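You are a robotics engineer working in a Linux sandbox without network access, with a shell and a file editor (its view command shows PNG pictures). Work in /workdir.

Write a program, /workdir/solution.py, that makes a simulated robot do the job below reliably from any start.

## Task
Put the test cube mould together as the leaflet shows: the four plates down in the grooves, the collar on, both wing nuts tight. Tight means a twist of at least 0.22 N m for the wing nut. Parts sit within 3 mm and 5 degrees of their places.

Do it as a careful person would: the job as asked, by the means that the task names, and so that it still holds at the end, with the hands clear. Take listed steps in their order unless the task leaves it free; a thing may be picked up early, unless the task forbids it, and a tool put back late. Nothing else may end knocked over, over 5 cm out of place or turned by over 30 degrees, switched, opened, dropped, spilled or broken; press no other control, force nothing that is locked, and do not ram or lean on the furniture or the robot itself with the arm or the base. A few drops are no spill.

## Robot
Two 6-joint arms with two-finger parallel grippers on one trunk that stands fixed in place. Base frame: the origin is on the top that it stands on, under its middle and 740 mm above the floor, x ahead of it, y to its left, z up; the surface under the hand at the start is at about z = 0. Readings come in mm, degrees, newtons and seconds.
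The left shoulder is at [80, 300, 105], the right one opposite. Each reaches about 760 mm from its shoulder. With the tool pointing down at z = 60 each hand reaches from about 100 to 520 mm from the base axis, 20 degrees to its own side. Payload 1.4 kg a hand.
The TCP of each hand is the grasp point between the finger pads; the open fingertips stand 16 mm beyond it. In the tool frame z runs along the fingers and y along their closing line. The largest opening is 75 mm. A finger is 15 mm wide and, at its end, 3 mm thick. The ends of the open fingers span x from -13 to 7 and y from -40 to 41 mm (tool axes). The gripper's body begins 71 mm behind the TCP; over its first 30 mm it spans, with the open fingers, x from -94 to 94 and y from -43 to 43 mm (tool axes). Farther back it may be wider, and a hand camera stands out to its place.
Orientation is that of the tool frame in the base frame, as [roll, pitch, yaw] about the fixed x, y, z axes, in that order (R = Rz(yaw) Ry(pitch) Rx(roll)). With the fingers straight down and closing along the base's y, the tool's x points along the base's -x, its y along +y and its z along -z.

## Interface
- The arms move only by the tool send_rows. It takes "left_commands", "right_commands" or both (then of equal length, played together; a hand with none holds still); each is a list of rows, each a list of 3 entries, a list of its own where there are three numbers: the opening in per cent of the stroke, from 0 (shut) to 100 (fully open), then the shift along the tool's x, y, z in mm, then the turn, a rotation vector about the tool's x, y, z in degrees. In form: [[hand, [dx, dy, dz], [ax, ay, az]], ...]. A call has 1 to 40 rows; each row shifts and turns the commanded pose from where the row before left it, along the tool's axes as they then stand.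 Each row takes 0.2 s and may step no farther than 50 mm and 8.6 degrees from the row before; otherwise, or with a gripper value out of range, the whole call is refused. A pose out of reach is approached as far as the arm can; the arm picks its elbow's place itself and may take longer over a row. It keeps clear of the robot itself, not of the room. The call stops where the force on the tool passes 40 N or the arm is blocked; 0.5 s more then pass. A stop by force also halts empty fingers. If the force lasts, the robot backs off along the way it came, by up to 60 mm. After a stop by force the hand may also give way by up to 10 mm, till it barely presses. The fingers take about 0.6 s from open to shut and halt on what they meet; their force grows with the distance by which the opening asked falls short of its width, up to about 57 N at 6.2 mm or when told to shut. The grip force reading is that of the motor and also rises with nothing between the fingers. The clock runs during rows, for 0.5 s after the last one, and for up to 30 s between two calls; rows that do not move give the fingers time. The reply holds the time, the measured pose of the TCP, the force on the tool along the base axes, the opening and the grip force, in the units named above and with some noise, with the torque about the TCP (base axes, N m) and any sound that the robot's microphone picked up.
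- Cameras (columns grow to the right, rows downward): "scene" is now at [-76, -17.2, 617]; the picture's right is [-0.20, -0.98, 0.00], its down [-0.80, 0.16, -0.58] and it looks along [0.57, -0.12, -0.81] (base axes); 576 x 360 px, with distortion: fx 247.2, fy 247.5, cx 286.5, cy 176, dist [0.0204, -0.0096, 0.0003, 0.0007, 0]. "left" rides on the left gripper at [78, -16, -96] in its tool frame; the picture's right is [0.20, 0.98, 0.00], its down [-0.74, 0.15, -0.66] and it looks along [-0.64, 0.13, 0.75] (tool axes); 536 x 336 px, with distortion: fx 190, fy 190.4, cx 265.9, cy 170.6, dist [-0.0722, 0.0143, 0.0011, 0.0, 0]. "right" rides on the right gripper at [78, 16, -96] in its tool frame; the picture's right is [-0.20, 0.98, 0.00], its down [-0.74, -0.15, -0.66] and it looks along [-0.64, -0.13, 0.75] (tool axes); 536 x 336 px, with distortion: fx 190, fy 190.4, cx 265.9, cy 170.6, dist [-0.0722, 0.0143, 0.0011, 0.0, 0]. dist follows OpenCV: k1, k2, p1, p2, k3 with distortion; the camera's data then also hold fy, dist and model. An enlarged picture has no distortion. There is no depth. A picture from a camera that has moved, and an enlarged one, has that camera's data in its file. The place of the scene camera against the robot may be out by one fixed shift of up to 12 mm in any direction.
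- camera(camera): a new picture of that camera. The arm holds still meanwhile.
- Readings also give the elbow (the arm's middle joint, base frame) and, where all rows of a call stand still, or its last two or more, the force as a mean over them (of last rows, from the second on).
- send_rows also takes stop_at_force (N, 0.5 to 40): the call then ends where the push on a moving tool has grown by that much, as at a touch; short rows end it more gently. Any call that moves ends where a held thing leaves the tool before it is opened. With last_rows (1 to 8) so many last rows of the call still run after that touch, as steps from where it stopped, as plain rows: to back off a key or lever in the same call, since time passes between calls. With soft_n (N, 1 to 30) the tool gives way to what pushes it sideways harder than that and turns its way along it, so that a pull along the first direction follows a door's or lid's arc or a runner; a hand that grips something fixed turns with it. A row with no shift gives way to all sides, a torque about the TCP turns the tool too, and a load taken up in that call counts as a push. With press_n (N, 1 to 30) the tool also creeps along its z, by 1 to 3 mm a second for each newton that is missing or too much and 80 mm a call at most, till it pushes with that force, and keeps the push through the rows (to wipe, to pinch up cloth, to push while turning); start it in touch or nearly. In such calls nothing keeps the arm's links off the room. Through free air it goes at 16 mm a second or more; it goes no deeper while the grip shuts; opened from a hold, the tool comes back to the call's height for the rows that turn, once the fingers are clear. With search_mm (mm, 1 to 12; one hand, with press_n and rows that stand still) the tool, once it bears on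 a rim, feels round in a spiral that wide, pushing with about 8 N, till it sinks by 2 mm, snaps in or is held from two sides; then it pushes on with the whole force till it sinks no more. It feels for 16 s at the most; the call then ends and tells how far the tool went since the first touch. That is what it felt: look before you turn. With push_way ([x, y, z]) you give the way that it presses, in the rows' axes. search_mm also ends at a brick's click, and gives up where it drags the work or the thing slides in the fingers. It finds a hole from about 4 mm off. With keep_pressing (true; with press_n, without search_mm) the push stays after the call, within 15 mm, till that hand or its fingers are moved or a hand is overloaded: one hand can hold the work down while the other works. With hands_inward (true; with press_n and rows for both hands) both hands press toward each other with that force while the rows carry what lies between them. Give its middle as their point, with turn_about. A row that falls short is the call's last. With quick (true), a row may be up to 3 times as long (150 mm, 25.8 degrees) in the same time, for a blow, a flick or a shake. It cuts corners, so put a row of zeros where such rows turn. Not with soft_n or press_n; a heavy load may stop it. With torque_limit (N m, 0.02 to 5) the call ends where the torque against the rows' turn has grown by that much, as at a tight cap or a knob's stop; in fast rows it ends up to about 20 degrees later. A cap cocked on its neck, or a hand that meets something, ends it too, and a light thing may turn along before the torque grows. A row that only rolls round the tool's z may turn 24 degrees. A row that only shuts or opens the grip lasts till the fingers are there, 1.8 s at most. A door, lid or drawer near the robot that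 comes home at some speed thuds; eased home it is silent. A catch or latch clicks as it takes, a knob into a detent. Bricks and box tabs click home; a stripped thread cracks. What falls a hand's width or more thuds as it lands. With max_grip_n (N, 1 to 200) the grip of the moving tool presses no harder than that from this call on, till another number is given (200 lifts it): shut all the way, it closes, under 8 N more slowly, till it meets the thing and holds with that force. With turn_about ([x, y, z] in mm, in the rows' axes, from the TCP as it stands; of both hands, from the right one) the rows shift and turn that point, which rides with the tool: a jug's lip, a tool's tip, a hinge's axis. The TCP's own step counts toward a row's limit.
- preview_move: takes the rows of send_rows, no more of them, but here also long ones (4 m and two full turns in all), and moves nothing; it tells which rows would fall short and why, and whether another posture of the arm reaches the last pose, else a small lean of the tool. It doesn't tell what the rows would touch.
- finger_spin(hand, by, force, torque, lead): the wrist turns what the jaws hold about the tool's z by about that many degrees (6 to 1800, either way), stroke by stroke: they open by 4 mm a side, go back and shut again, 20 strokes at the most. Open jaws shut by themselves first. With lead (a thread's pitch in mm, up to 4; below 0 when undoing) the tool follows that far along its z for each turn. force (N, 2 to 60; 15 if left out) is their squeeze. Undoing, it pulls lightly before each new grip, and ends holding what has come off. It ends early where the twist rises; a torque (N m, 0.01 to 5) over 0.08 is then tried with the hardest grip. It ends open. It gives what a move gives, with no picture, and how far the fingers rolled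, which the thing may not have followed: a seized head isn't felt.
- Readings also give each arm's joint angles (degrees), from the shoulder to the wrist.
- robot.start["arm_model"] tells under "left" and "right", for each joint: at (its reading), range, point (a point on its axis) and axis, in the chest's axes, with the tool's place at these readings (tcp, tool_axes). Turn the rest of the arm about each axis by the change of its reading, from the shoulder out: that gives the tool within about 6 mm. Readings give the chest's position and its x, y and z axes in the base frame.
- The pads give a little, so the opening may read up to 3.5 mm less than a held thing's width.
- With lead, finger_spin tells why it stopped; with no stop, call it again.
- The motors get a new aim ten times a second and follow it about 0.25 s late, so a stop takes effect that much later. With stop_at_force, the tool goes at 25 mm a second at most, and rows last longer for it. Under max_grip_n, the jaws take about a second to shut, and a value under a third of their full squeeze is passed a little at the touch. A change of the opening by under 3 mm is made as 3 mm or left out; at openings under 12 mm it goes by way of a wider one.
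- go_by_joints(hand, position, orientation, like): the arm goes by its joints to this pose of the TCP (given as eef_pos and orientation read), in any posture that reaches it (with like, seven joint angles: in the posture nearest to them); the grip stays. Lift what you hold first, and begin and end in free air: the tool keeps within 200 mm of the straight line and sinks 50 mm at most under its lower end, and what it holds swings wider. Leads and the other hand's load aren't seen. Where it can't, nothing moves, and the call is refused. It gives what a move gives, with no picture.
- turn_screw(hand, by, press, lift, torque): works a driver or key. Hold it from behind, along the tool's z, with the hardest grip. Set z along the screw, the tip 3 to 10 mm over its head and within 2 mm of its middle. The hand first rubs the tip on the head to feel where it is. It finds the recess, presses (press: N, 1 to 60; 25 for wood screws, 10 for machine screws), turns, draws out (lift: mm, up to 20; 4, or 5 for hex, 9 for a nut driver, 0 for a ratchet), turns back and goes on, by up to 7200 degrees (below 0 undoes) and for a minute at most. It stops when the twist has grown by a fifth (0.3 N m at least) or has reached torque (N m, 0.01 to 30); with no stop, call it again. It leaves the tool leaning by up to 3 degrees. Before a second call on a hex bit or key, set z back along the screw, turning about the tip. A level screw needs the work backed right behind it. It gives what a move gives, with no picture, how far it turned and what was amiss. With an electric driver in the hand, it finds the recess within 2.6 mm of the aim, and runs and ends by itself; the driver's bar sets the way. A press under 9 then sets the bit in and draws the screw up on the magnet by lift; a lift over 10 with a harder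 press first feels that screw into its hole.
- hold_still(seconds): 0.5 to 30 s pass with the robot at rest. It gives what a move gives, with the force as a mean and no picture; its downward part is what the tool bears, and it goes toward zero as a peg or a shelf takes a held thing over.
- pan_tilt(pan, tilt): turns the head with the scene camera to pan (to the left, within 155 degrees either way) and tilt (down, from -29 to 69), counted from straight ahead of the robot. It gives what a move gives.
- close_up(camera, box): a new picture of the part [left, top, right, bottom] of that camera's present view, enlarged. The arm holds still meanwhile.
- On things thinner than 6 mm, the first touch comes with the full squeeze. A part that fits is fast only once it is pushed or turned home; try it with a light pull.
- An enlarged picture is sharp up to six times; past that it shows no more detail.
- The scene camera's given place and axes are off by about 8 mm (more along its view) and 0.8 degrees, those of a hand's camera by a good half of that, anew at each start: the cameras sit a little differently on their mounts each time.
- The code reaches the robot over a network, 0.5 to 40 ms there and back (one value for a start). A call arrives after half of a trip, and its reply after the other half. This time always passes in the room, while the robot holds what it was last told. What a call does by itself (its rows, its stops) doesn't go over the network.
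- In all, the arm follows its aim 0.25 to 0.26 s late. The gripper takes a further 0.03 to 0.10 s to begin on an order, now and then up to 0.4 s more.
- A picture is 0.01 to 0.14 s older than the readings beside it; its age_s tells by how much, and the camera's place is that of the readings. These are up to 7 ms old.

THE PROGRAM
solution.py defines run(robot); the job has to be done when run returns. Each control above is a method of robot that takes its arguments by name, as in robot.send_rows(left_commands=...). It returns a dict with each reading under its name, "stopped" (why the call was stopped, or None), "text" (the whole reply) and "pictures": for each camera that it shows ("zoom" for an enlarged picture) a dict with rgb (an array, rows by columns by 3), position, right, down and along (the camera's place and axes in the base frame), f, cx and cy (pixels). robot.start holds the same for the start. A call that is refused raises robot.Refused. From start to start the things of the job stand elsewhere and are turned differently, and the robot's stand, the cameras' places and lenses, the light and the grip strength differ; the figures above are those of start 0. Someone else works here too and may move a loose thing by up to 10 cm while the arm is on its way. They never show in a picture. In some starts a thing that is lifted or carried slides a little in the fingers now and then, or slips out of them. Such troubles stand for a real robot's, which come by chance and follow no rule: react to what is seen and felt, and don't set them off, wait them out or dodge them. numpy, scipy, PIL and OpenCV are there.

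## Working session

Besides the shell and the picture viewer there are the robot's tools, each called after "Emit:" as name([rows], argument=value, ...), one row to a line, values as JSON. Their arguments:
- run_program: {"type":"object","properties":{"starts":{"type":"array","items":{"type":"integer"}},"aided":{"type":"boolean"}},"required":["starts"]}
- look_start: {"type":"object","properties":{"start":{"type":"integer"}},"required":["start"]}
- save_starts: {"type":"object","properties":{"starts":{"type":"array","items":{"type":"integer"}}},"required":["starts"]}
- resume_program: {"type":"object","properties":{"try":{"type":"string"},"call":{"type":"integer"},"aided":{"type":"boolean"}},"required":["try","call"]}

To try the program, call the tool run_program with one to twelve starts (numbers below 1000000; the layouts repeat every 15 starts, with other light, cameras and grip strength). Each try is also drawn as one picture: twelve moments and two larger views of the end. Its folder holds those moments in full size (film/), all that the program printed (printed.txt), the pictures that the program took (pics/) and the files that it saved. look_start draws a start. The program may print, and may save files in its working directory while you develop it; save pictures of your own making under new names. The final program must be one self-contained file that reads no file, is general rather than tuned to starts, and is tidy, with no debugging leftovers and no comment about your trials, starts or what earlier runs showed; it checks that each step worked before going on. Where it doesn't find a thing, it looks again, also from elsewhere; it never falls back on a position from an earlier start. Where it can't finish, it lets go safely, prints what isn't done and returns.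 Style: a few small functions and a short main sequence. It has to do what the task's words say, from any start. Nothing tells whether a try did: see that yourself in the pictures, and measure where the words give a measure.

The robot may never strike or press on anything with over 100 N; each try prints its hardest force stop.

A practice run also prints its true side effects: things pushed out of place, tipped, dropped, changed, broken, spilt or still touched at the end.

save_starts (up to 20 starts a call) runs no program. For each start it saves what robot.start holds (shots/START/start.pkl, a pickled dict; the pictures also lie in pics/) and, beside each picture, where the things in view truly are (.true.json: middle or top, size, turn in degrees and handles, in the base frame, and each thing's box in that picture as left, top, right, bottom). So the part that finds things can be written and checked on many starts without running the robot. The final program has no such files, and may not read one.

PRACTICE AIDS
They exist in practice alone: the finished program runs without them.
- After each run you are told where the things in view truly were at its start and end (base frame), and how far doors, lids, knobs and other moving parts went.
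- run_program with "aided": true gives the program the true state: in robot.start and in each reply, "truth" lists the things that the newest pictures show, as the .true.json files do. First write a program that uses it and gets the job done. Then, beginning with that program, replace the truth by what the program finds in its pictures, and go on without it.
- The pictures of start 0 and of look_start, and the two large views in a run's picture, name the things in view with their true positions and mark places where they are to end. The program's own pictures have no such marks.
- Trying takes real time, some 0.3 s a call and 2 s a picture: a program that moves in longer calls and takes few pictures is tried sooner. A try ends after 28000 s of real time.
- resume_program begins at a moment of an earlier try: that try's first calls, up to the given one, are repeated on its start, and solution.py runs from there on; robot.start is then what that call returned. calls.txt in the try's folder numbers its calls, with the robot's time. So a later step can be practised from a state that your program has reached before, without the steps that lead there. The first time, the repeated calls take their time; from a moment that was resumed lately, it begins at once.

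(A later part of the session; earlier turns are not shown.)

Emit:
run_program(starts=[87,96,97,101,103,107,108,109,110,119,120,129])

```text
start 87: the program ran to its end; ended at 1819 s after 743 calls; force stops 0; side effects: none; picture: runs/037_start87/film.png
truly, at the start (base frame, mm): mould base middle [243.0, -132.0, 44.0], turned 174.0 degrees; grooved side middle [307.0, 155.0, 25.0], turned -95.0 degrees; grooved side middle [144.0, 161.0, 25.0], turned -80.0 degrees; cross plate middle [235.0, -324.0, 29.0], turned -90.0 degrees; cross plate middle [235.0, -368.0, 29.0], turned -90.0 degrees; cross plate middle [235.0, -412.0, 29.0], turned -90.0 degrees; cross plate middle [235.0, -456.0, 29.0], turned -90.0 degrees; filling collar middle [463.0, -446.0, 10.0], turned 161.0 degrees; wing nut middle [246.0, 236.0, 8.0], turned -30.0 degrees; wing nut middle [401.0, 8.0, 8.0], turned -110.0 degrees; leaflet middle [607.0, -28.0, 133.0], turned -81.0 degrees
truly, at the end (base frame, mm): mould base middle [243.0, -132.0, 44.0], turned 174.0 degrees; grooved side middle [247.0, -103.0, 33.0], turned -6.0 degrees; grooved side middle [240.0, -161.0, 33.0], turned 174.0 degrees; cross plate middle [327.0, -141.0, 33.0], turned -6.0 degrees; cross plate middle [160.0, -123.0, 33.0], turned -6.0 degrees; cross plate middle [216.0, -129.0, 33.0], turned -6.0 degrees; cross plate middle [271.0, -135.0, 33.0], turned -6.0 degrees; filling collar middle [244.0, -132.0, 68.0], turned 174.0 degrees; wing nut middle [124.0, -119.0, 90.0], turned -46.0 degrees; wing nut middle [363.0, -145.0, 90.0], turned 137.0 degrees
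Once more: the right arm finds no free way
Once more: the right arm finds no free way
The mould is together and both nuts are tight.

start 96: the program ran to its end; ended at 2350 s after 939 calls; force stops 0; side effects: none; picture: runs/037_start96/film.png
truly, at the start (base frame, mm): mould base middle [340.0, -79.0, 44.0], turned 117.0 degrees; grooved side middle [123.0, 98.0, 25.0], turned 134.0 degrees; grooved side middle [0.0, -142.0, 25.0], turned 58.0 degrees; cross plate middle [466.0, -346.0, 29.0], turned -45.0 degrees; cross plate middle [497.0, -377.0, 29.0], turned -45.0 degrees; cross plate middle [528.0, -408.0, 29.0], turned -45.0 degrees; cross plate middle [559.0, -439.0, 29.0], turned -45.0 degrees; filling collar middle [666.0, -278.0, 10.0], turned -73.0 degrees; wing nut middle [221.0, 66.0, 8.0], turned 153.0 degrees; wing nut middle [354.0, 126.0, 8.0], turned -76.0 degrees; leaflet middle [609.0, 149.0, 133.0], turned -44.0 degrees
truly, at the end (base frame, mm): mould base middle [340.0, -78.0, 44.0], turned 117.0 degrees; grooved side middle [314.0, -92.0, 33.0], turned 117.0 degrees; grooved side middle [367.0, -65.0, 33.0], turned -63.0 degrees; cross plate middle [302.0, -4.0, 33.0], turned -63.0 degrees; cross plate middle [328.0, -54.0, 33.0], turned -63.0 degrees; cross plate middle [353.0, -103.0, 33.0], turned -63.0 degrees; cross plate middle [379.0, -153.0, 33.0], turned -63.0 degrees; filling collar middle [341.0, -79.0, 68.0], turned 117.0 degrees; wing nut middle [286.0, 28.0, 90.0], turned -70.0 degrees; wing nut middle [395.0, -185.0, 90.0], turned 135.0 degrees; leaflet middle [609.0, 149.0, 133.0], turned -44.0 degrees
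Once more: the side slipped out of the fingers
The mould is together and both nuts are tight.

start 97: the program ran to its end; ended at 2075 s after 949 calls; force stops 0; side effects: none; picture: runs/037_start97/film.png
truly, at the start (base frame, mm): mould base middle [380.0, -42.0, 44.0], turned -27.0 degrees; grooved side middle [257.0, 191.0, 25.0], turned -117.0 degrees; grooved side middle [132.0, 27.0, 25.0], turned 92.0 degrees; cross plate middle [235.0, -224.0, 29.0], turned -90.0 degrees; cross plate middle [235.0, -268.0, 29.0], turned -90.0 degrees; cross plate middle [235.0, -312.0, 29.0], turned -90.0 degrees; cross plate middle [235.0, -356.0, 29.0], turned -90.0 degrees; filling collar middle [434.0, -328.0, 10.0], turned 3.0 degrees; wing nut middle [418.0, 273.0, 8.0], turned -8.0 degrees; wing nut middle [385.0, 115.0, 8.0], turned -147.0 degrees; leaflet middle [649.0, -51.0, 133.0], turned -88.0 degrees
truly, at the end (base frame, mm): mould base middle [380.0, -42.0, 44.0], turned -27.0 degrees; grooved side middle [394.0, -16.0, 33.0], turned -27.0 degrees; grooved side middle [367.0, -68.0, 33.0], turned 153.0 degrees; cross plate middle [406.0, -55.0, 33.0], turned -27.0 degrees; cross plate middle [356.0, -29.0, 33.0], turned -27.0 degrees; cross plate middle [455.0, -81.0, 33.0], turned 153.0 degrees; cross plate middle [306.0, -3.0, 33.0], turned -27.0 degrees; filling collar middle [381.0, -42.0, 68.0], turned 153.0 degrees; wing nut middle [274.0, 13.0, 90.0], turned -46.0 degrees; wing nut middle [487.0, -97.0, 90.0], turned -43.0 degrees
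The mould is together and both nuts are tight.

start 101: the program ran to its end; ended at 2119 s after 915 calls; force stops 0; side effects: none; picture: runs/037_start101/film.png
truly, at the start (base frame, mm): mould base middle [369.0, 36.0, 44.0], turned 173.0 degrees; grooved side middle [292.0, 466.0, 25.0], turned 158.0 degrees; grooved side middle [382.0, 251.0, 25.0], turned -167.0 degrees; cross plate middle [235.0, -124.0, 29.0], turned -90.0 degrees; cross plate middle [235.0, -168.0, 29.0], turned -90.0 degrees; cross plate middle [235.0, -212.0, 29.0], turned -90.0 degrees; cross plate middle [235.0, -256.0, 29.0], turned -90.0 degrees; filling collar middle [421.0, -219.0, 10.0], turned 10.0 degrees; wing nut middle [408.0, 346.0, 8.0], turned -86.0 degrees; wing nut middle [223.0, 360.0, 8.0], turned 106.0 degrees; leaflet middle [637.0, 126.0, 133.0], turned -88.0 degrees
truly, at the end (base frame, mm): mould base middle [370.0, 36.0, 44.0], turned 173.0 degrees; grooved side middle [373.0, 66.0, 33.0], turned -7.0 degrees; grooved side middle [366.0, 7.0, 33.0], turned 173.0 degrees; cross plate middle [397.0, 33.0, 33.0], turned 174.0 degrees; cross plate middle [453.0, 27.0, 33.0], turned 174.0 degrees; cross plate middle [286.0, 46.0, 33.0], turned -6.0 degrees; cross plate middle [342.0, 39.0, 33.0], turned -7.0 degrees; filling collar middle [370.0, 37.0, 68.0], turned -6.0 degrees; wing nut middle [250.0, 50.0, 90.0], turned 60.0 degrees; wing nut middle [489.0, 23.0, 90.0], turned 4.0 degrees; leaflet middle [637.0, 126.0, 133.0], turned -88.0 degrees
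The mould is together and both nuts are tight.

start 103: the program ran to its end; ended at 1900 s after 779 calls; force stops 0; side effects: none; picture: runs/037_start103/film.png
truly, at the start (base frame, mm): mould base middle [208.0, -39.0, 44.0], turned -45.0 degrees; grooved side middle [306.0, 254.0, 25.0], turned -87.0 degrees; grooved side middle [246.0, 295.0, 25.0], turned 99.0 degrees; cross plate middle [235.0, -224.0, 29.0], turned -90.0 degrees; cross plate middle [235.0, -268.0, 29.0], turned -90.0 degrees; cross plate middle [235.0, -312.0, 29.0], turned -90.0 degrees; cross plate middle [235.0, -356.0, 29.0], turned -90.0 degrees; filling collar middle [486.0, -340.0, 10.0], turned 157.0 degrees; wing nut middle [382.0, 296.0, 8.0], turned -174.0 degrees; wing nut middle [414.0, 162.0, 8.0], turned -63.0 degrees; leaflet middle [582.0, -16.0, 133.0], turned -100.0 degrees
truly, at the end (base frame, mm): mould base middle [207.0, -39.0, 44.0], turned -45.0 degrees; grooved side middle [228.0, -19.0, 33.0], turned -45.0 degrees; grooved side middle [186.0, -60.0, 33.0], turned 135.0 degrees; cross plate middle [148.0, 20.0, 33.0], turned -45.0 degrees; cross plate middle [187.0, -20.0, 33.0], turned -45.0 degrees; cross plate middle [267.0, -99.0, 33.0], turned -45.0 degrees; cross plate middle [227.0, -59.0, 33.0], turned -45.0 degrees; filling collar middle [207.0, -39.0, 68.0], turned -45.0 degrees; wing nut middle [292.0, -124.0, 90.0], turned -74.0 degrees; wing nut middle [122.0, 45.0, 90.0], turned -73.0 degrees
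Once more: the side slipped out of the fingers
Once more: the side stands another way round
Once more: the collar slipped out of the fingers
Once more: the collar is not where it was
The mould is together and both nuts are tight.

start 107: the program ran to its end; ended at 1661 s after 741 calls; force stops 0; side effects: none; picture: runs/037_start107/film.png
truly, at the start (base frame, mm): mould base middle [282.0, 14.0, 44.0], turned 147.0 degrees; grooved side middle [404.0, 270.0, 25.0], turned -120.0 degrees; grooved side middle [177.0, 383.0, 25.0], turned 93.0 degrees; cross plate middle [235.0, -124.0, 29.0], turned -90.0 degrees; cross plate middle [235.0, -168.0, 29.0], turned -90.0 degrees; cross plate middle [235.0, -212.0, 29.0], turned -90.0 degrees; cross plate middle [235.0, -256.0, 29.0], turned -90.0 degrees; filling collar middle [416.0, -217.0, 10.0], turned 18.0 degrees; wing nut middle [266.0, 360.0, 8.0], turned 111.0 degrees; wing nut middle [294.0, 213.0, 8.0], turned -118.0 degrees; leaflet middle [665.0, 217.0, 133.0], turned -87.0 degrees
truly, at the end (base frame, mm): mould base middle [281.0, 13.0, 44.0], turned 147.0 degrees; grooved side middle [266.0, -12.0, 33.0], turned 147.0 degrees; grooved side middle [297.0, 38.0, 33.0], turned -33.0 degrees; cross plate middle [305.0, -2.0, 33.0], turned 147.0 degrees; cross plate middle [352.0, -32.0, 33.0], turned -33.0 degrees; cross plate middle [211.0, 59.0, 33.0], turned -33.0 degrees; cross plate middle [258.0, 28.0, 33.0], turned -33.0 degrees; filling collar middle [282.0, 13.0, 68.0], turned 147.0 degrees; wing nut middle [382.0, -52.0, 90.0], turned 31.0 degrees; wing nut middle [181.0, 78.0, 90.0], turned -55.0 degrees; leaflet middle [665.0, 217.0, 133.0], turned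 -87.0 degrees
The mould is together and both nuts are tight.

start 108: the program ran to its end; ended at 1866 s after 757 calls; force stops 0; side effects: none; picture: runs/037_start108/film.png
truly, at the start (base frame, mm): mould base middle [166.0, 89.0, 44.0], turned -100.0 degrees; grooved side middle [331.0, 433.0, 25.0], turned -86.0 degrees; grooved side middle [495.0, 287.0, 25.0], turned -79.0 degrees; cross plate middle [235.0, -124.0, 29.0], turned -90.0 degrees; cross plate middle [235.0, -168.0, 29.0], turned -90.0 degrees; cross plate middle [235.0, -212.0, 29.0], turned -90.0 degrees; cross plate middle [235.0, -256.0, 29.0], turned -90.0 degrees; filling collar middle [351.0, 84.0, 10.0], turned -114.0 degrees; wing nut middle [351.0, 257.0, 8.0], turned 131.0 degrees; wing nut middle [196.0, 326.0, 8.0], turned 89.0 degrees; leaflet middle [675.0, 12.0, 133.0], turned -89.0 degrees
truly, at the end (base frame, mm): mould base middle [164.0, 89.0, 44.0], turned -99.0 degrees; grooved side middle [193.0, 84.0, 33.0], turned -99.0 degrees; grooved side middle [135.0, 93.0, 33.0], turned 81.0 degrees; cross plate middle [169.0, 116.0, 33.0], turned -99.0 degrees; cross plate middle [177.0, 172.0, 33.0], turned -99.0 degrees; cross plate middle [150.0, 6.0, 33.0], turned 81.0 degrees; cross plate middle [159.0, 61.0, 33.0], turned -99.0 degrees; filling collar middle [164.0, 89.0, 68.0], turned 81.0 degrees; wing nut middle [183.0, 207.0, 90.0], turned 46.0 degrees; wing nut middle [144.0, -30.0, 90.0], turned 50.0 degrees
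The mould is together and both nuts are tight.

start 109: the program ran to its end; ended at 1792 s after 747 calls; force stops 0; side effects: none; picture: runs/037_start109/film.png
truly, at the start (base frame, mm): mould base middle [214.0, 20.0, 44.0], turned -86.0 degrees; grooved side middle [365.0, 277.0, 25.0], turned -1.0 degrees; grooved side middle [216.0, 352.0, 25.0], turned -93.0 degrees; cross plate middle [235.0, -224.0, 29.0], turned -90.0 degrees; cross plate middle [235.0, -268.0, 29.0], turned -90.0 degrees; cross plate middle [235.0, -312.0, 29.0], turned -90.0 degrees; cross plate middle [235.0, -356.0, 29.0], turned -90.0 degrees; filling collar middle [439.0, -203.0, 10.0], turned -73.0 degrees; wing nut middle [413.0, 43.0, 8.0], turned -116.0 degrees; wing nut middle [353.0, 200.0, 8.0], turned 118.0 degrees; leaflet middle [664.0, 71.0, 133.0], turned -92.0 degrees
truly, at the end (base frame, mm): mould base middle [215.0, 19.0, 44.0], turned -85.0 degrees; grooved side middle [245.0, 22.0, 33.0], turned -85.0 degrees; grooved side middle [186.0, 17.0, 33.0], turned 95.0 degrees; cross plate middle [222.0, -65.0, 33.0], turned -85.0 degrees; cross plate middle [218.0, -9.0, 33.0], turned -85.0 degrees; cross plate middle [208.0, 103.0, 33.0], turned 95.0 degrees; cross plate middle [213.0, 47.0, 33.0], turned 95.0 degrees; filling collar middle [215.0, 20.0, 68.0], turned -85.0 degrees; wing nut middle [225.0, -100.0, 90.0], turned 67.0 degrees; wing nut middle [205.0, 139.0, 90.0], turned -107.0 degrees
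The mould is together and both nuts are tight.

start 110: the program ran to its end; ended at 1932 s after 820 calls; force stops 0; side effects: none; picture: runs/037_start110/film.png
truly, at the start (base frame, mm): mould base middle [267.0, 290.0, 44.0], turned -93.0 degrees; grooved side middle [439.0, 664.0, 25.0], turned -116.0 degrees; grooved side middle [31.0, 590.0, 25.0], turned 123.0 degrees; cross plate middle [235.0, 76.0, 29.0], turned -90.0 degrees; cross plate middle [235.0, 32.0, 29.0], turned -90.0 degrees; cross plate middle [235.0, -12.0, 29.0], turned -90.0 degrees; cross plate middle [235.0, -56.0, 29.0], turned -90.0 degrees; filling collar middle [458.0, 122.0, 10.0], turned -72.0 degrees; wing nut middle [410.0, 378.0, 8.0], turned 174.0 degrees; leaflet middle [681.0, 346.0, 133.0], turned -91.0 degrees
truly, at the end (base frame, mm): mould base middle [267.0, 290.0, 44.0], turned -93.0 degrees; grooved side middle [237.0, 291.0, 33.0], turned 87.0 degrees; grooved side middle [297.0, 288.0, 33.0], turned -93.0 degrees; cross plate middle [266.0, 262.0, 33.0], turned -93.0 degrees; cross plate middle [268.0, 318.0, 33.0], turned -93.0 degrees; cross plate middle [271.0, 373.0, 33.0], turned -93.0 degrees; filling collar middle [268.0, 289.0, 68.0], turned 87.0 degrees; wing nut middle [261.0, 170.0, 90.0], turned 89.0 degrees; wing nut middle [273.0, 410.0, 90.0], turned -30.0 degrees; leaflet middle [681.0, 346.0, 133.0], turned -91.0 degrees
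The mould is together and both nuts are tight.

start 119: the program ran to its end; ended at 1945 s after 816 calls; force stops 0; side effects: none; picture: runs/037_start119/film.png
truly, at the start (base frame, mm): mould base middle [258.0, -81.0, 44.0], turned 3.0 degrees; grooved side middle [272.0, 29.0, 25.0], turned -11.0 degrees; grooved side middle [333.0, 212.0, 25.0], turned 78.0 degrees; cross plate middle [235.0, -324.0, 29.0], turned -90.0 degrees; cross plate middle [235.0, -368.0, 29.0], turned -90.0 degrees; cross plate middle [235.0, -412.0, 29.0], turned -90.0 degrees; cross plate middle [235.0, -456.0, 29.0], turned -90.0 degrees; filling collar middle [455.0, -413.0, 10.0], turned 89.0 degrees; wing nut middle [419.0, 174.0, 8.0], turned -34.0 degrees; leaflet middle [593.0, 20.0, 133.0], turned -81.0 degrees
truly, at the end (base frame, mm): mould base middle [257.0, -81.0, 44.0], turned 3.0 degrees; grooved side middle [256.0, -52.0, 33.0], turned 3.0 degrees; grooved side middle [259.0, -111.0, 33.0], turned -177.0 degrees; cross plate middle [341.0, -76.0, 33.0], turned -177.0 degrees; cross plate middle [230.0, -83.0, 33.0], turned 3.0 degrees; cross plate middle [174.0, -86.0, 33.0], turned 3.0 degrees; cross plate middle [285.0, -80.0, 33.0], turned 3.0 degrees; filling collar middle [257.0, -81.0, 68.0], turned 3.0 degrees; wing nut middle [138.0, -88.0, 90.0], turned 88.0 degrees; wing nut middle [377.0, -74.0, 90.0], turned -58.0 degrees
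Once more: the right arm finds no free way
Once more: the right arm finds no free way
Once more: the right arm finds no free way
Once more: the right arm finds no free way
The mould is together and both nuts are tight.

start 120: the program ran to its end; ended at 971 s after 330 calls; force stops 1, the hardest at 40 N; side effects: mould side0 is still touched; picture: runs/037_start120/film.png
truly, at the start (base frame, mm): mould base middle [312.0, 25.0, 44.0], turned 99.0 degrees; grooved side middle [115.0, 43.0, 25.0], turned -85.0 degrees; grooved side middle [363.0, 349.0, 25.0], turned 5.0 degrees; cross plate middle [235.0, -224.0, 29.0], turned -90.0 degrees; cross plate middle [235.0, -268.0, 29.0], turned -90.0 degrees; cross plate middle [235.0, -312.0, 29.0], turned -90.0 degrees; cross plate middle [235.0, -356.0, 29.0], turned -90.0 degrees; filling collar middle [456.0, -260.0, 10.0], turned 87.0 degrees; wing nut middle [122.0, 212.0, 8.0], turned -79.0 degrees; wing nut middle [501.0, 101.0, 8.0], turned -107.0 degrees; leaflet middle [673.0, 77.0, 133.0], turned -87.0 degrees
truly, at the end (base frame, mm): mould base middle [343.0, 34.0, 44.0], turned 86.0 degrees; grooved side middle [286.0, 23.0, 149.0], turned 177.0 degrees; grooved side middle [363.0, 349.0, 25.0], turned 5.0 degrees; cross plate middle [235.0, -224.0, 29.0], turned -90.0 degrees; cross plate middle [235.0, -268.0, 29.0], turned -90.0 degrees; cross plate middle [235.0, -312.0, 29.0], turned -90.0 degrees; cross plate middle [235.0, -356.0, 29.0], turned -90.0 degrees; filling collar middle [456.0, -260.0, 10.0], turned 87.0 degrees; wing nut middle [122.0, 212.0, 8.0], turned -79.0 degrees; wing nut middle [501.0, 101.0, 8.0], turned -107.0 degrees; leaflet middle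 [673.0, 77.0, 133.0], turned -87.0 degrees
Once more: the side slipped out of the fingers
Once more: the side slipped out of the fingers
Once more: the side was not caught
Once more: the side was not caught
Once more: the side was not caught
Once more: the left arm cannot reach that far
Once more: the side does not show in the fingers
Once more: the side does not show in the fingers
Once more: the side does not show in the fingers
Once more: the side does not show in the fingers
Once more: the side slipped out of the fingers
Once more: the side was not caught
Once more: the side stands another way round
Once more: the side was not caught
Once more: the right arm was stopped on its way
Once more: the side was not caught
Giving up: too much has gone wrong. Not done: 2 x side, 4 x plate, 1 x collar, 2 x nut, tightening the nuts
The left hand is not clear yet: no place found to set the side down
The left hand is not clear yet: no place found to set the side down
The left hand is not clear yet: no place found to set the side down

start 129: the program ran to its end; ended at 4227 s after 1582 calls; force stops 4, the hardest at 128 N; side effects: mould nut0 is still touched; picture: runs/037_start129/film.png
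truly, at the start (base frame, mm): mould base middle [268.0, -175.0, 44.0], turned 13.0 degrees; grooved side middle [333.0, 182.0, 25.0], turned -70.0 degrees; grooved side middle [218.0, 154.0, 25.0], turned -94.0 degrees; cross plate middle [235.0, -324.0, 29.0], turned -90.0 degrees; cross plate middle [235.0, -368.0, 29.0], turned -90.0 degrees; filling collar middle [446.0, -395.0, 10.0], turned 16.0 degrees; wing nut middle [231.0, -46.0, 8.0], turned 67.0 degrees; wing nut middle [90.0, 74.0, 8.0], turned 163.0 degrees; leaflet middle [667.0, -65.0, 133.0], turned -91.0 degrees
truly, at the end (base frame, mm): mould base middle [264.0, -175.0, 44.0], turned 12.0 degrees; grooved side middle [258.0, -146.0, 33.0], turned 12.0 degrees; grooved side middle [270.0, -204.0, 33.0], turned -168.0 degrees; cross plate middle [347.0, -158.0, 33.0], turned -168.0 degrees; cross plate middle [292.0, -170.0, 33.0], turned -168.0 degrees; cross plate middle [237.0, -181.0, 33.0], turned 12.0 degrees; cross plate middle [182.0, -193.0, 33.0], turned 12.0 degrees; filling collar middle [264.0, -175.0, 68.0], turned 12.0 degrees; wing nut middle [372.0, 345.0, 327.0], turned 50.0 degrees; wing nut middle [382.0, -150.0, 90.0], turned 38.0 degrees
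Once more: the left arm fell short of its aim
Once more: the nut does not go in
Once more: the left arm fell short of its aim
Once more: the left arm fell short of its aim
Once more: the nut is not where it was
Once more: the left arm fell short of its aim
Once more: no way found to move the nut
Once more: the nut is not found
Once more: the left arm fell short of its aim
Once more: no way found to move the nut
Once more: no way found to move the nut
solution.py:1524: RuntimeWarning: divide by zero encountered in divide
  bench.add(thing, spread_of((1.5, 1.5, 1, 1, 1, 2)) * (1 + thing.kind.wobble) / fit.score, anchor)
solution.py:1524: RuntimeWarning: invalid value encountered in divide
  bench.add(thing, spread_of((1.5, 1.5, 1, 1, 1, 2)) * (1 + thing.kind.wobble) / fit.score, anchor)
Once more: no way found to move the nut
solution.py:871: RuntimeWarning: invalid value encountered in matmul
  return H, H @ self.spread @ H.T + self.UNMODELLED
Once more: cannot convert float NaN to integer
Once more: cannot convert float NaN to integer
Once more: no way found to move the nut
Once more: no way found to move the nut
Giving up: too much has gone wrong. Not done: 1 x nut, tightening the nuts
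```

```bash
cd /workdir
ls runs/037_start129 runs/037_start129/film | head -40; ls runs/037_start129/pics | wc -l; head -30 runs/037_start129/calls.txt; grep -n -i "force\|stop" runs/037_start129/calls.txt | head -20
```

```text
runs/037_start129:
calls.txt
film
film.png
pics
printed.txt
solution.py

runs/037_start129/film:
00_0s.png
01_106s.png
02_190s.png
03_397s.png
04_623s.png
05_1074s.png
06_1322s.png
07_1826s.png
08_2252s.png
09_3093s.png
10_3635s.png
11_4227s.png
1374
1 0.7 s go_by_joints
2 9.2 s send_rows
3 9.3 s close_up
4 11.2 s send_rows
5 11.9 s go_by_joints
6 20.4 s send_rows
7 20.4 s close_up
8 22.2 s send_rows
9 23.6 s send_rows
10 23.6 s close_up
11 23.9 s close_up
12 25.5 s close_up
13 26.4 s close_up
14 28.0 s close_up
15 28.9 s close_up
16 30.9 s send_rows
17 30.9 s close_up
18 31.0 s close_up
19 32.4 s close_up
20 36.6 s send_rows
21 36.6 s close_up
22 36.7 s close_up
23 37.7 s close_up
24 39.2 s close_up
25 43.7 s send_rows
26 47.0 s send_rows
27 47.0 s close_up
28 50.9 s send_rows
29 59.4 s send_rows
30 63.7 s send_rows
```

View /workdir/runs/037_start129/film.png

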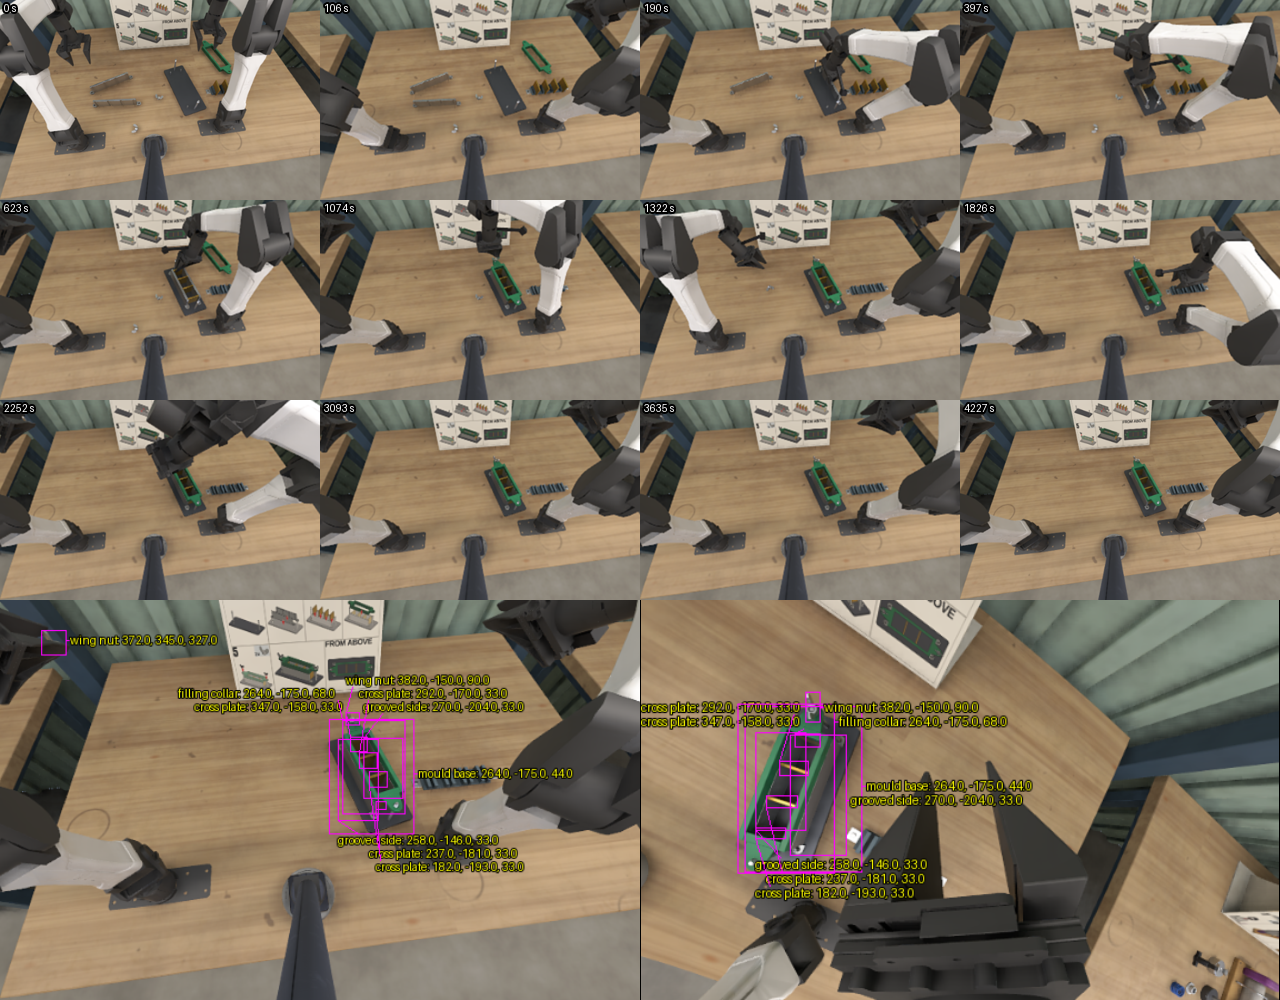

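View /workdir/runs/037_start120/film.png

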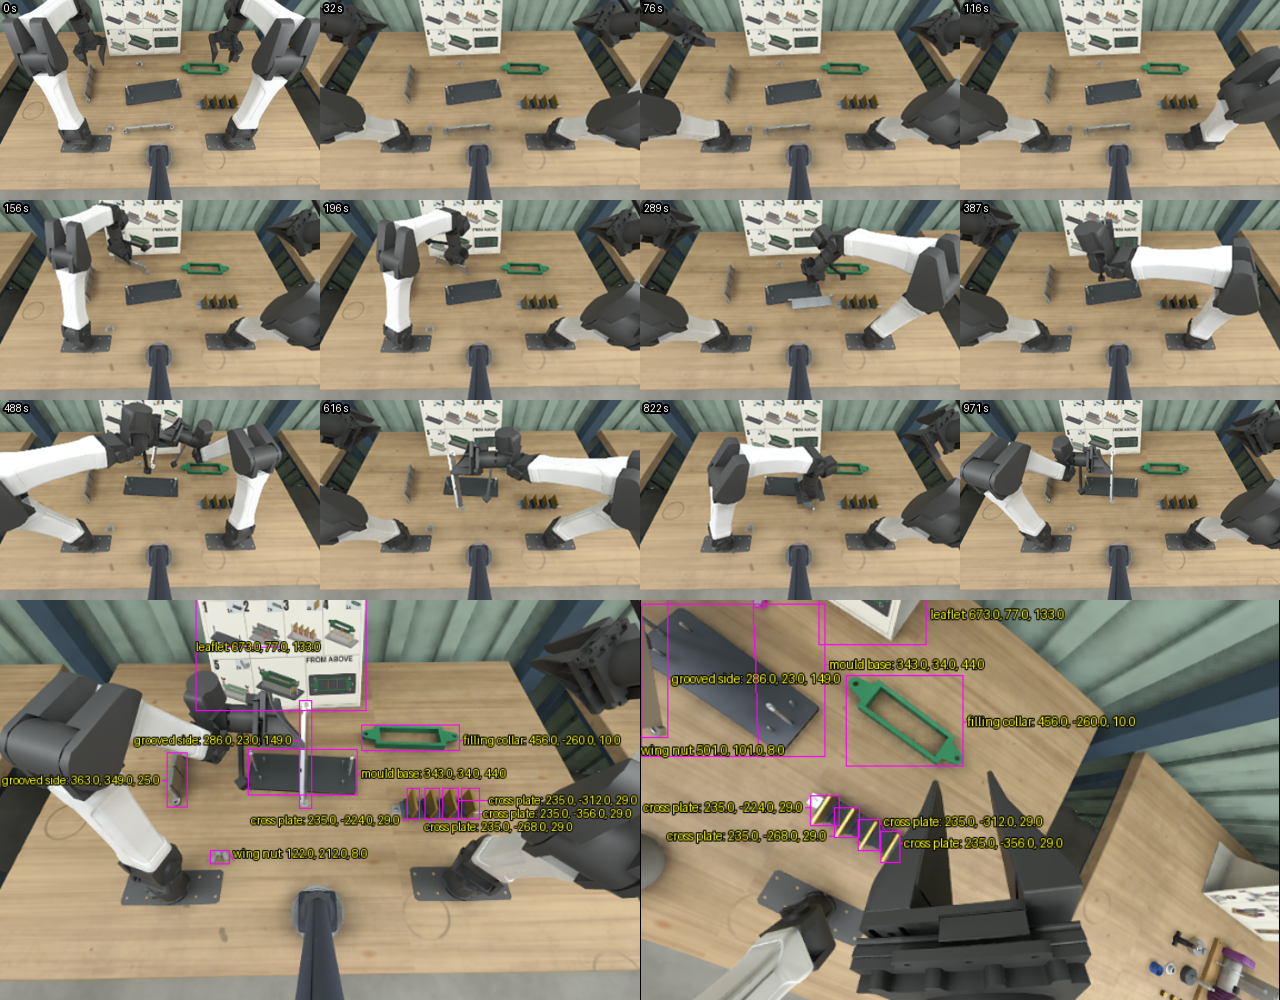

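```bash
cd /workdir && ls -ld --time-style=full-iso runs/037_* | awk '{print $7,$9}'; cat src/p5_arm.py src/p6_space.py
```

```text
05:35:48.540900555 runs/037_start101
05:33:37.972895048 runs/037_start103
05:28:43.756882638 runs/037_start107
05:32:48.180892948 runs/037_start108
05:30:30.264887131 runs/037_start109
05:32:39.000892561 runs/037_start110
05:35:23.756899510 runs/037_start119
05:10:51.332837405 runs/037_start120
06:28:21.141033527 runs/037_start129
05:29:57.436885746 runs/037_start87
05:38:09.592906504 runs/037_start96
05:34:25.428897050 runs/037_start97
# ---------------------------------------------------------------- one arm

def camera_pose(picture):
    return pose(picture['position'], Rotation.from_matrix(np.c_[picture['right'], picture['down'], picture['along']]).as_matrix())


class Arm:
    """An arm with its gripper and camera. Postures and poses are the true ones, unless they are called read."""
    # The calibration: offsets of the six joints, sag of shoulder and elbow, tilt of the camera,
    # height of the stand, and further offsets of the joints that hold only near the present posture.
    LOCAL = np.array([.1, .1, .14, .17, .17, .17])
    UNCERTAINTY = np.r_[[2.5] * 6, .5, .5, .5, .5, .5, 2, LOCAL]
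    FRICTION = np.array([.05, .2, .05, .3, .4, .5])  # how far each motor trails its aim
    PLAY = np.array([.16, .07, .03, .07, .12, .07])  # how far each link trails its motor

    def __init__(self, robot, hand):
        self.robot, self.hand, self.calibration, self.angles = robot, hand, np.zeros(18), np.zeros(6)
        self.take(robot.start)
        self.lens = robot.start['pictures'][hand]
        self.mount, self.mount_error = inv(self.read_pose) @ camera_pose(self.lens), np.zeros(3)
        self.aim, self.in_step, self.opening = self.read_pose, False, 75
        self.bias, self.friction, self.way = np.zeros(6), self.FRICTION.copy(), np.zeros(6)
        self.held = self.grasp = self.hold = None  # the thing in the fingers, how it was taken, and its pose in the tool frame
        self.slipped = None  # the thing that has just left them

    def take(self, reply):
        position, orientation, self.joints, self.width, self.force = (
            reply[f'{self.hand}_{name}'] for name in ('eef_pos', 'orientation', 'joint angles', 'grip_width', 'ft_force'))
        self.read(pose(position, Rotation.from_euler('xyz', orientation, degrees=True).as_matrix()))
        self.stopped = reply.get('stopped')

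    def read(self, T):
        """Takes in a read pose of the tool. The links follow the motors only once their play is taken up."""
        self.read_pose, self.motors = T, inverse(self.hand, T)
        self.angles = self.angles.clip(self.motors - self.PLAY, self.motors + self.PLAY)

    def adjust(self, step):
        self.calibration += step

    def offsets(self, q, change=0):
        c = self.calibration + change
        upper, fore = np.sin(np.radians([q[..., 1], q[..., 1] + q[..., 2] - 14]))
        return c[:6] + c[12:] + np.multiply.outer(c[6] * (upper + .7 * fore), np.eye(6)[1]) + np.multiply.outer(c[7] * fore, np.eye(6)[2])

    def posture(self, change=0):
        return self.angles + self.offsets(self.angles, change)

    def frames(self, q=None, change=0):
        return links(self.hand, self.posture(change) if q is None else q, (self.calibration + change)[11])

    def tool(self, q=None, change=0):
        return self.frames(q, change)[-1]

    def eye(self, change=0, q=None):
        tilt = pose(TOUCH) @ turn(*(self.calibration + change)[8:11]) @ pose(-TOUCH)
        return self.tool(q, change) @ tilt @ pose(self.mount_error) @ self.mount

    def solve(self, T):
        return inverse(self.hand, shift(z=-self.calibration[11]) @ T)

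    def slack(self, q):
        """How far the postures are from the nearest joint limit or the stretched elbow; negative beyond."""
        read = q - self.offsets(q)
        return np.nan_to_num(np.minimum(np.minimum(read - LOW, HIGH - read).min(-1), (read[..., 2] - 28) / 3), nan=-99)

    def shapes(self):
        frames = self.frames()
        return [(hand_shape(round(self.width)), frames[6]), (UPPER_ARM, frames[1]), (FOREARM, frames[2])]

    def send(self, aims, rest=2, **options):
        """Sends read poses as rows, then some rows of rest. Tells whether they all ran."""
        rows, last = [], self.aim
        for aim in list(aims) + list(aims[-1:] or [last]) * rest:
            move = difference(aim, last, last[:3, 3])
            shares = np.linspace(0, 1, int(max(norm(move[:3]) / 48, norm(move[3:]) / 8.4)) + 2)[1:]
            for via in [nudge(last, share * move, last[:3, 3]) for share in shares]:
                step, last = inv(last) @ via, via
                rows.append((via, [self.opening / .75, step[:3, 3].tolist(), rotvec(step).tolist()]))
        for k in range(0, len(rows), 40):
            vias, commands = zip(*rows[k:k + 40])
            reply = self.robot.send_rows(**{self.hand + '_commands': list(commands)}, **options)
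            self.take(reply)
            fell_short = 'out of reach' in reply['text']
            self.aim = self.read_pose if self.stopped or fell_short else vias[-1]
            self.in_step &= not fell_short
            if self.held and (self.width < self.grasp.width / 2 or 'left the tool' in str(self.stopped)):
                self.slipped, self.held = self.held, None
                raise Trouble(f'the {self.slipped.kind.name} slipped out of the fingers')
            if fell_short and len(aims):
                raise Trouble(f'the {self.hand} arm fell short of its aim')
            if self.stopped:
                return False
        return True

    def get_in_step(self):
        """Makes the commanded pose, which the rows count from, a known one."""
        T = self.read_pose
        position, orientation = T[:3, 3].tolist(), Rotation.from_matrix(T[:3, :3]).as_euler('xyz', degrees=True).tolist()
        with suppress(self.robot.Refused):  # as it is close to the robot's body; it is tried again before the next swing
            self.take(self.robot.go_by_joints(hand=self.hand, position=position, orientation=orientation, like=self.joints))
            self.aim, self.bias, self.in_step = T, np.zeros(6), True

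    def follow(self, postures, **options):
        """Goes through the postures, leading each joint by its friction and play."""
        last, aims = self.posture(), []
        for q in postures:
            moves = np.abs(q - last) > .03 + .25 * self.FRICTION
            way = np.where(moves, np.sign(q - last), self.way)
            self.angles = np.where(way == self.way, self.angles, last - self.offsets(last))
            self.way, last = way, np.where(moves, q, last)
            aim = q - self.offsets(q) + self.bias + way * (self.friction + self.PLAY)
            aims.append(forward(self.hand, np.clip(aim, LOW + .2, HIGH - .2)))
        return self.send(aims, **options)

    def learn_lead(self, start, goal):
        """Takes what a move through free air fell short into the lead of the joints."""
        miss, aim = np.clip(goal - self.posture(), -2, 2), inverse(self.hand, self.aim)
        miss[np.where(miss > 0, HIGH - aim, aim - LOW) < .3] = 0
        self.bias += miss * np.where(np.abs(miss) > .5, .8, .5)
        self.in_step &= np.abs(self.bias).max() < 3
        if np.abs(goal - start).max() < 5:
            self.friction = np.clip(self.friction + .2 * miss.clip(-.4, .4) * self.way, 0, 1)

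    def swing(self, corners):
        """Goes by straight joint moves from posture to posture."""
        if not self.in_step:
            self.get_in_step()
        start, postures = self.posture(), []
        for a, b in zip([start] + corners, corners):
            T = forward(self.hand, np.linspace(a, b, 11))
            count = max(norm(np.diff(T[:, :3, 3], axis=0), axis=1).sum() / 30, np.abs(b - a).sum() / 6)
            postures += list(np.linspace(a, b, int(count) + 2)[1:]) + [b]
        if not self.follow(postures):
            raise Trouble(f'the {self.hand} arm was stopped on its way')
        self.learn_lead(start, corners[-1])
        self.angles = (self.angles + self.motors) / 2  # the links run on a little

    def line(self, T, step=6, **options):
        """Moves the tool straight to a pose, by so many mm or degrees a row. Tells whether it got there unstopped."""
        start = self.tool()
        touch = apply(start, TOUCH)
        move = difference(T, start, touch)
        shares = np.linspace(0, 1, int(max(norm(move[:3]), norm(move[3:])) / step) + 2)[1:]
        postures = self.solve(np.array([nudge(start, share * move, touch) for share in shares]))
        if self.slack(postures[-1]) < -1 or np.isnan(postures).any():
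            raise Trouble(f'the {self.hand} arm cannot reach that far')
        return self.follow(postures, **options)

    def withdraw(self, T):
        """Moves the tool toward a pose, as nearly as the joints allow."""
        start = self.tool()
        postures = self.solve(np.array([pose(share * (T - start)[:3, 3]) @ start for share in np.linspace(0, 1, 7)]))
        self.follow(postures[~np.isnan(postures).any(1)])

    def miss(self, T):
        return difference(T, self.tool(), apply(T, TOUCH))

    def settle(self, T, within=.6, tries=5):
        """Brings the tool exactly to a pose in free air."""
        for _ in range(tries):
            start, miss = self.posture(), self.miss(T)
            if norm(miss[:3]) < within and norm(miss[3:]) < within / 2:
                break
            if not self.line(T, stop_at_force=25) if norm(miss[:3]) > 8 else not self.line(T):
                raise Trouble(f'the {self.hand} hand met something')
            self.learn_lead(start, self.solve(T))

    def grip(self, opening):
        self.opening = opening
        self.send([], 3)

    def picture(self, points=None, margin=0):
        """A picture of the points with a margin in mm around them, or of all that the camera sees."""
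        size = np.array(self.lens['rgb'].shape[1::-1])
        box = np.r_[0, 0, size]
        if points is not None:
            X = apply(inv(self.eye()), points)
            rays = X[:, :2] / np.maximum(X[:, 2:], 1)
            squared = np.minimum((rays**2).sum(1, keepdims=True), 3)
            k1, k2 = self.lens['dist'][:2]
            pixels = rays * (1 + k1 * squared + k2 * squared**2) * self.lens['f'] + (self.lens['cx'], self.lens['cy'])
            pixels, per_mm = pixels.clip(0, size), self.lens['f'] / max(X[:, 2].mean(), 50)
            half = (np.ptp(pixels, axis=0) / 2 + margin * per_mm) / size
            half = np.clip(max(*half, per_mm / 6), 1 / 12, .5) * size
            centre = np.clip((pixels.min(0) + pixels.max(0)) / 2, half, size - half)
            box = np.r_[centre - half, centre + half]
        return self.robot.close_up(camera=self.hand, box=[int(round(b)) for b in box])['pictures']['zoom']

    def view(self, own, points=None, margin=0):
        picture = self.picture(points, margin)
        self.read(camera_pose(picture) @ inv(self.mount))
        return View(picture, self.eye(), own)

    def find_fingers(self):
        """Measures where the camera sits against the open fingers."""
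        jaws = Shape([s for k, s in enumerate(finger_solids(self.width)) if k % 3 < 2], spacing=1)
        view = View(self.picture(apply(self.tool(), jaws.corners[jaws.corners[:, 2] > -20]), 8), self.mount)
        fit = best_fit(view, jaws, [], [np.eye(4)], spread_of((6, 6, 6, .2, .2, .2)))
        if fit.score > .2:
            self.mount_error = -fit.drift[:3]
        return fit.score > .2


# ---------------------------------------------------------------- keeping clear

def box(low, high, T=np.eye(4), radius=0):
    """An obstacle: the pose that leads into its frame, its half sizes, and the radius by which it is rounded."""
    low, high = np.array(low, float), np.array(high, float)
    return np.float32(inv(T @ pose((low + high) / 2))), np.float32((high - low) / 2), radius


def boxes_of(shape, T):
    return [box(s.min((0, 1)), s.max((0, 1)), T) for s in shape.solids]


def post(height, radius, T=np.eye(4)):
    return box((0, 0, 0), (0, 0, height), T, radius)


def arm_boxes(arm):
    frames = arm.frames()
    hand = boxes_of(hand_shape(round(arm.width)), frames[6]) + [box(b[:3], b[:3], frames[6], b[3]) for b in hand_balls(arm.hand, 0)[:5]]
    return hand + [post(264, 62, frames[1]), box((0, 0, 10), (245, 0, 60), frames[2], 45), box((0, 0, -74), (70, 0, 0), frames[3], 40)]


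def leaflet_boxes(T):
    """Its sloping front, its inside, and the wall behind it."""
    return [box((-210, 0, 0), (210, 30, 305), T @ shift(y=-96) @ turn(x=-29.5), 8), box((-210, 0, 0), (210, 96, 170), T, 8),
            box((-2000, 100, -100), (2000, 900, 1500), T)]


PEDESTALS = {hand: post(105, 56, shift(60, 300 * side)) for hand, side in MIRROR.items()}
FEET = [box((20, y - 105, 0), (100, y + 105, 6)) for y in (-300, 300)]
MAST = [post(25, 55), post(640, 32, turn(y=-10)), box((-130, -20, 590), (-60, 20, 640), radius=50)]
OTHER = dict(zip(MIRROR, reversed(MIRROR)))


def balls(points, radius):
    return np.c_[points, np.full(len(points), radius)]


ARM_BALLS = {1: balls(grid([0], [0], [90, 150, 210, 264]), 50), 2: balls(grid([40, 95, 150, 200, 245], [0], [50]), 45),
             3: balls([(0, 0, -40), (40, 0, -74), (74, 0, -74)], 37)}


@lru_cache(None)
def hand_balls(hand, opening):
    """Balls (x, y, z, radius) in the tool frame that stand for the gripper and its camera."""
    parts = [balls([(85, -16 * MIRROR[hand], -105)], 31), balls([(45, 0, -130), (0, 0, -135)], 24),
             balls(grid([-44], [0], [-130, -170]), 38), balls(grid([-66, -22], [-22, 22], [-98]), 28)]
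    for z, back, out, radius in ((14.5, -5, 1.5, 1.6), (7, -12, 2.4, 2.2), (-2, -20, 3.3, 2.9), (-12, -29, 4.3, 3.6),
                                 (-23, -39, 7, 5.5), (-36, -54, 10, 7.5), (-58, -94, 14, 11)):
        parts.append(balls(grid(np.linspace(back + radius, 7 - radius, 3 + (z < 0)), np.array([-1, 1]) * (opening / 2 + out), [z]), radius))
    return np.concatenate(parts)


def held_balls(shape, hold):
    cells = np.unique(np.round(shape.points / 10), axis=0, return_index=True)[1]
    return balls(apply(hold, shape.points[cells]), 2)


def distances(points, obstacles):
    """How far each point is from each obstacle, with the obstacles along the last axis."""
    into, half, radius = (np.float32(column) for column in zip(*obstacles))
    x, y, z = (np.abs(points @ into[:, k, :3].T + into[:, k, 3]) - half[:, k] for k in range(3))
    outside = np.sqrt(np.maximum(x, 0)**2 + np.maximum(y, 0)**2 + np.maximum(z, 0)**2)
    return outside + np.minimum(np.maximum(np.maximum(x, y), z), 0) - radius


def distance(points, *obstacles):
    return distances(points, obstacles).min(-1)


def clearances(arm, q, tool_balls, obstacles, body=(), enough=30):
    """For each posture: how far the fingers keep from the bench, the arm from that and the obstacles, and the arm from the robot's body."""
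    frames, count = arm.frames(q), len(tool_balls)
    groups = [(frames[6], tool_balls)] + [(frames[j], b) for j, b in ARM_BALLS.items()]
    points, radii = np.float32(np.concatenate([apply(T, b[:, :3]) for T, b in groups], 1)), np.concatenate([b[:, 3] for _, b in groups])
    hand, centres = points[:, :count], points[:, :count].mean(1, keepdims=True)
    sizes = (norm(hand - centres, axis=2) + radii[:count]).max(1, keepdims=True)

    def from_all(boxes, hand_only=()):
        gaps, boxes = (distance(points[:, count:], *boxes) - radii[count:]).min(1, initial=enough), boxes + list(hand_only)
        near = distances(centres[:, 0], boxes) < sizes + enough
        for k in np.flatnonzero(near.any(0)):
            gaps[near[:, k]] = np.minimum(gaps[near[:, k]], (distance(hand[near[:, k]], boxes[k]) - radii[:count]).min(1))
        return gaps

    upper_arm = (distance(apply(inv(frames[1]), hand), post(264, 48)) - radii[:count]).min(1)
    wrist = (inv(frames[0]) @ frames[4])[:, 0, 3] - 30  # over the shoulder's own axis, a pose would not tell the posture
    own = np.min([from_all(MAST + [PEDESTALS[OTHER[arm.hand]], *body], [PEDESTALS[arm.hand]]), upper_arm, wrist], 0)
    heights = points[..., 2] - radii
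    return heights[:, radii < 12].min(1), np.minimum(from_all(obstacles + FEET), heights[:, radii >= 12].min(1)), own


def raised(arm, T, height):
    """The posture with the tool higher up than T, leaning outward no more than it has to; None if there is none."""
    T = shift(z=height) @ T
    outward = np.arctan2(T[1, 3] - 300 * MIRROR[arm.hand], T[0, 3] - 60)
    leans = [np.r_[0, 0, 0, np.sin(outward) * a, -np.cos(outward) * a, 0] for a in range(0, 70, 3)]
    postures = arm.solve(np.array([nudge(T, lean, T[:3, 3]) for lean in leans]))
    good = np.flatnonzero(arm.slack(postures) > 1.5)
    return postures[good[0]] if len(good) else None


def route(arm, goal, gaps, chance):
    """Postures that lead the arm to the goal by straight joint moves; gaps gives the clearance of postures.

    The way keeps as wide a margin as it can, but for its ends, from which it draws away, and for going straight up or down there.
    """
    ends = np.array([arm.posture(), goal])
    lifts = [(q, end) for end in (0, 1) for height in (0, 15, 35, 60, 100, 150, 220)
             for q in [raised(arm, arm.tool(ends[end]), height) if height else ends[end]] if q is not None]
    around, columns = (np.array(column) for column in zip(*lifts))
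    tips, at_ends = arm.tool(ends)[:, :3, 3], gaps(ends)
    last = list(columns).index(1)

    def free(q, rate):
        away = norm(arm.tool(q)[:, None, :3, 3] - tips, axis=2)
        return gaps(q) >= np.minimum((at_ends - 2.5 + rate * away).min(1), margin)

    for count, rate, margin in ((0, .3, 28), (150, .3, 28), (150, .1, 28), (300, .1, 20), (500, .03, 14), (800, .03, 9)):
        a, b = around[chance.integers(len(around), size=(2, count))]
        extra = a + (b - a) * chance.random((count, 1)) + chance.normal(size=(count, 6)) * chance.uniform(3, 40, (count, 1))
        extra = extra[arm.slack(extra) > 1]
        nodes = np.concatenate([around, extra[free(extra, rate)] if len(extra) else extra])
        lengths = norm((nodes[:, None] - nodes) * (7, 7, 6, 4, 3, 2), axis=2) + 40
        checked = set()
        for _ in range(400):
            total, before = dijkstra(lengths, indices=last, return_predecessors=True)
            if total[0] > 1e8:
                break
            path = [0]
            while path[-1] != last:
                path.append(before[path[-1]])
            for i, j in zip(path, path[1:]):
                upright = max(i, j) < len(around) and columns[i] == columns[j]
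                if (i, j) not in checked and not free(np.linspace(nodes[i], nodes[j], int(lengths[i, j] / 8)), 0 if upright else rate).all():
                    lengths[i, j] = lengths[j, i] = 1e9
                    break
                checked.add((i, j))
            else:
                return list(nodes[path[1:]])
    raise Trouble(f'the {arm.hand} arm finds no free way')
```

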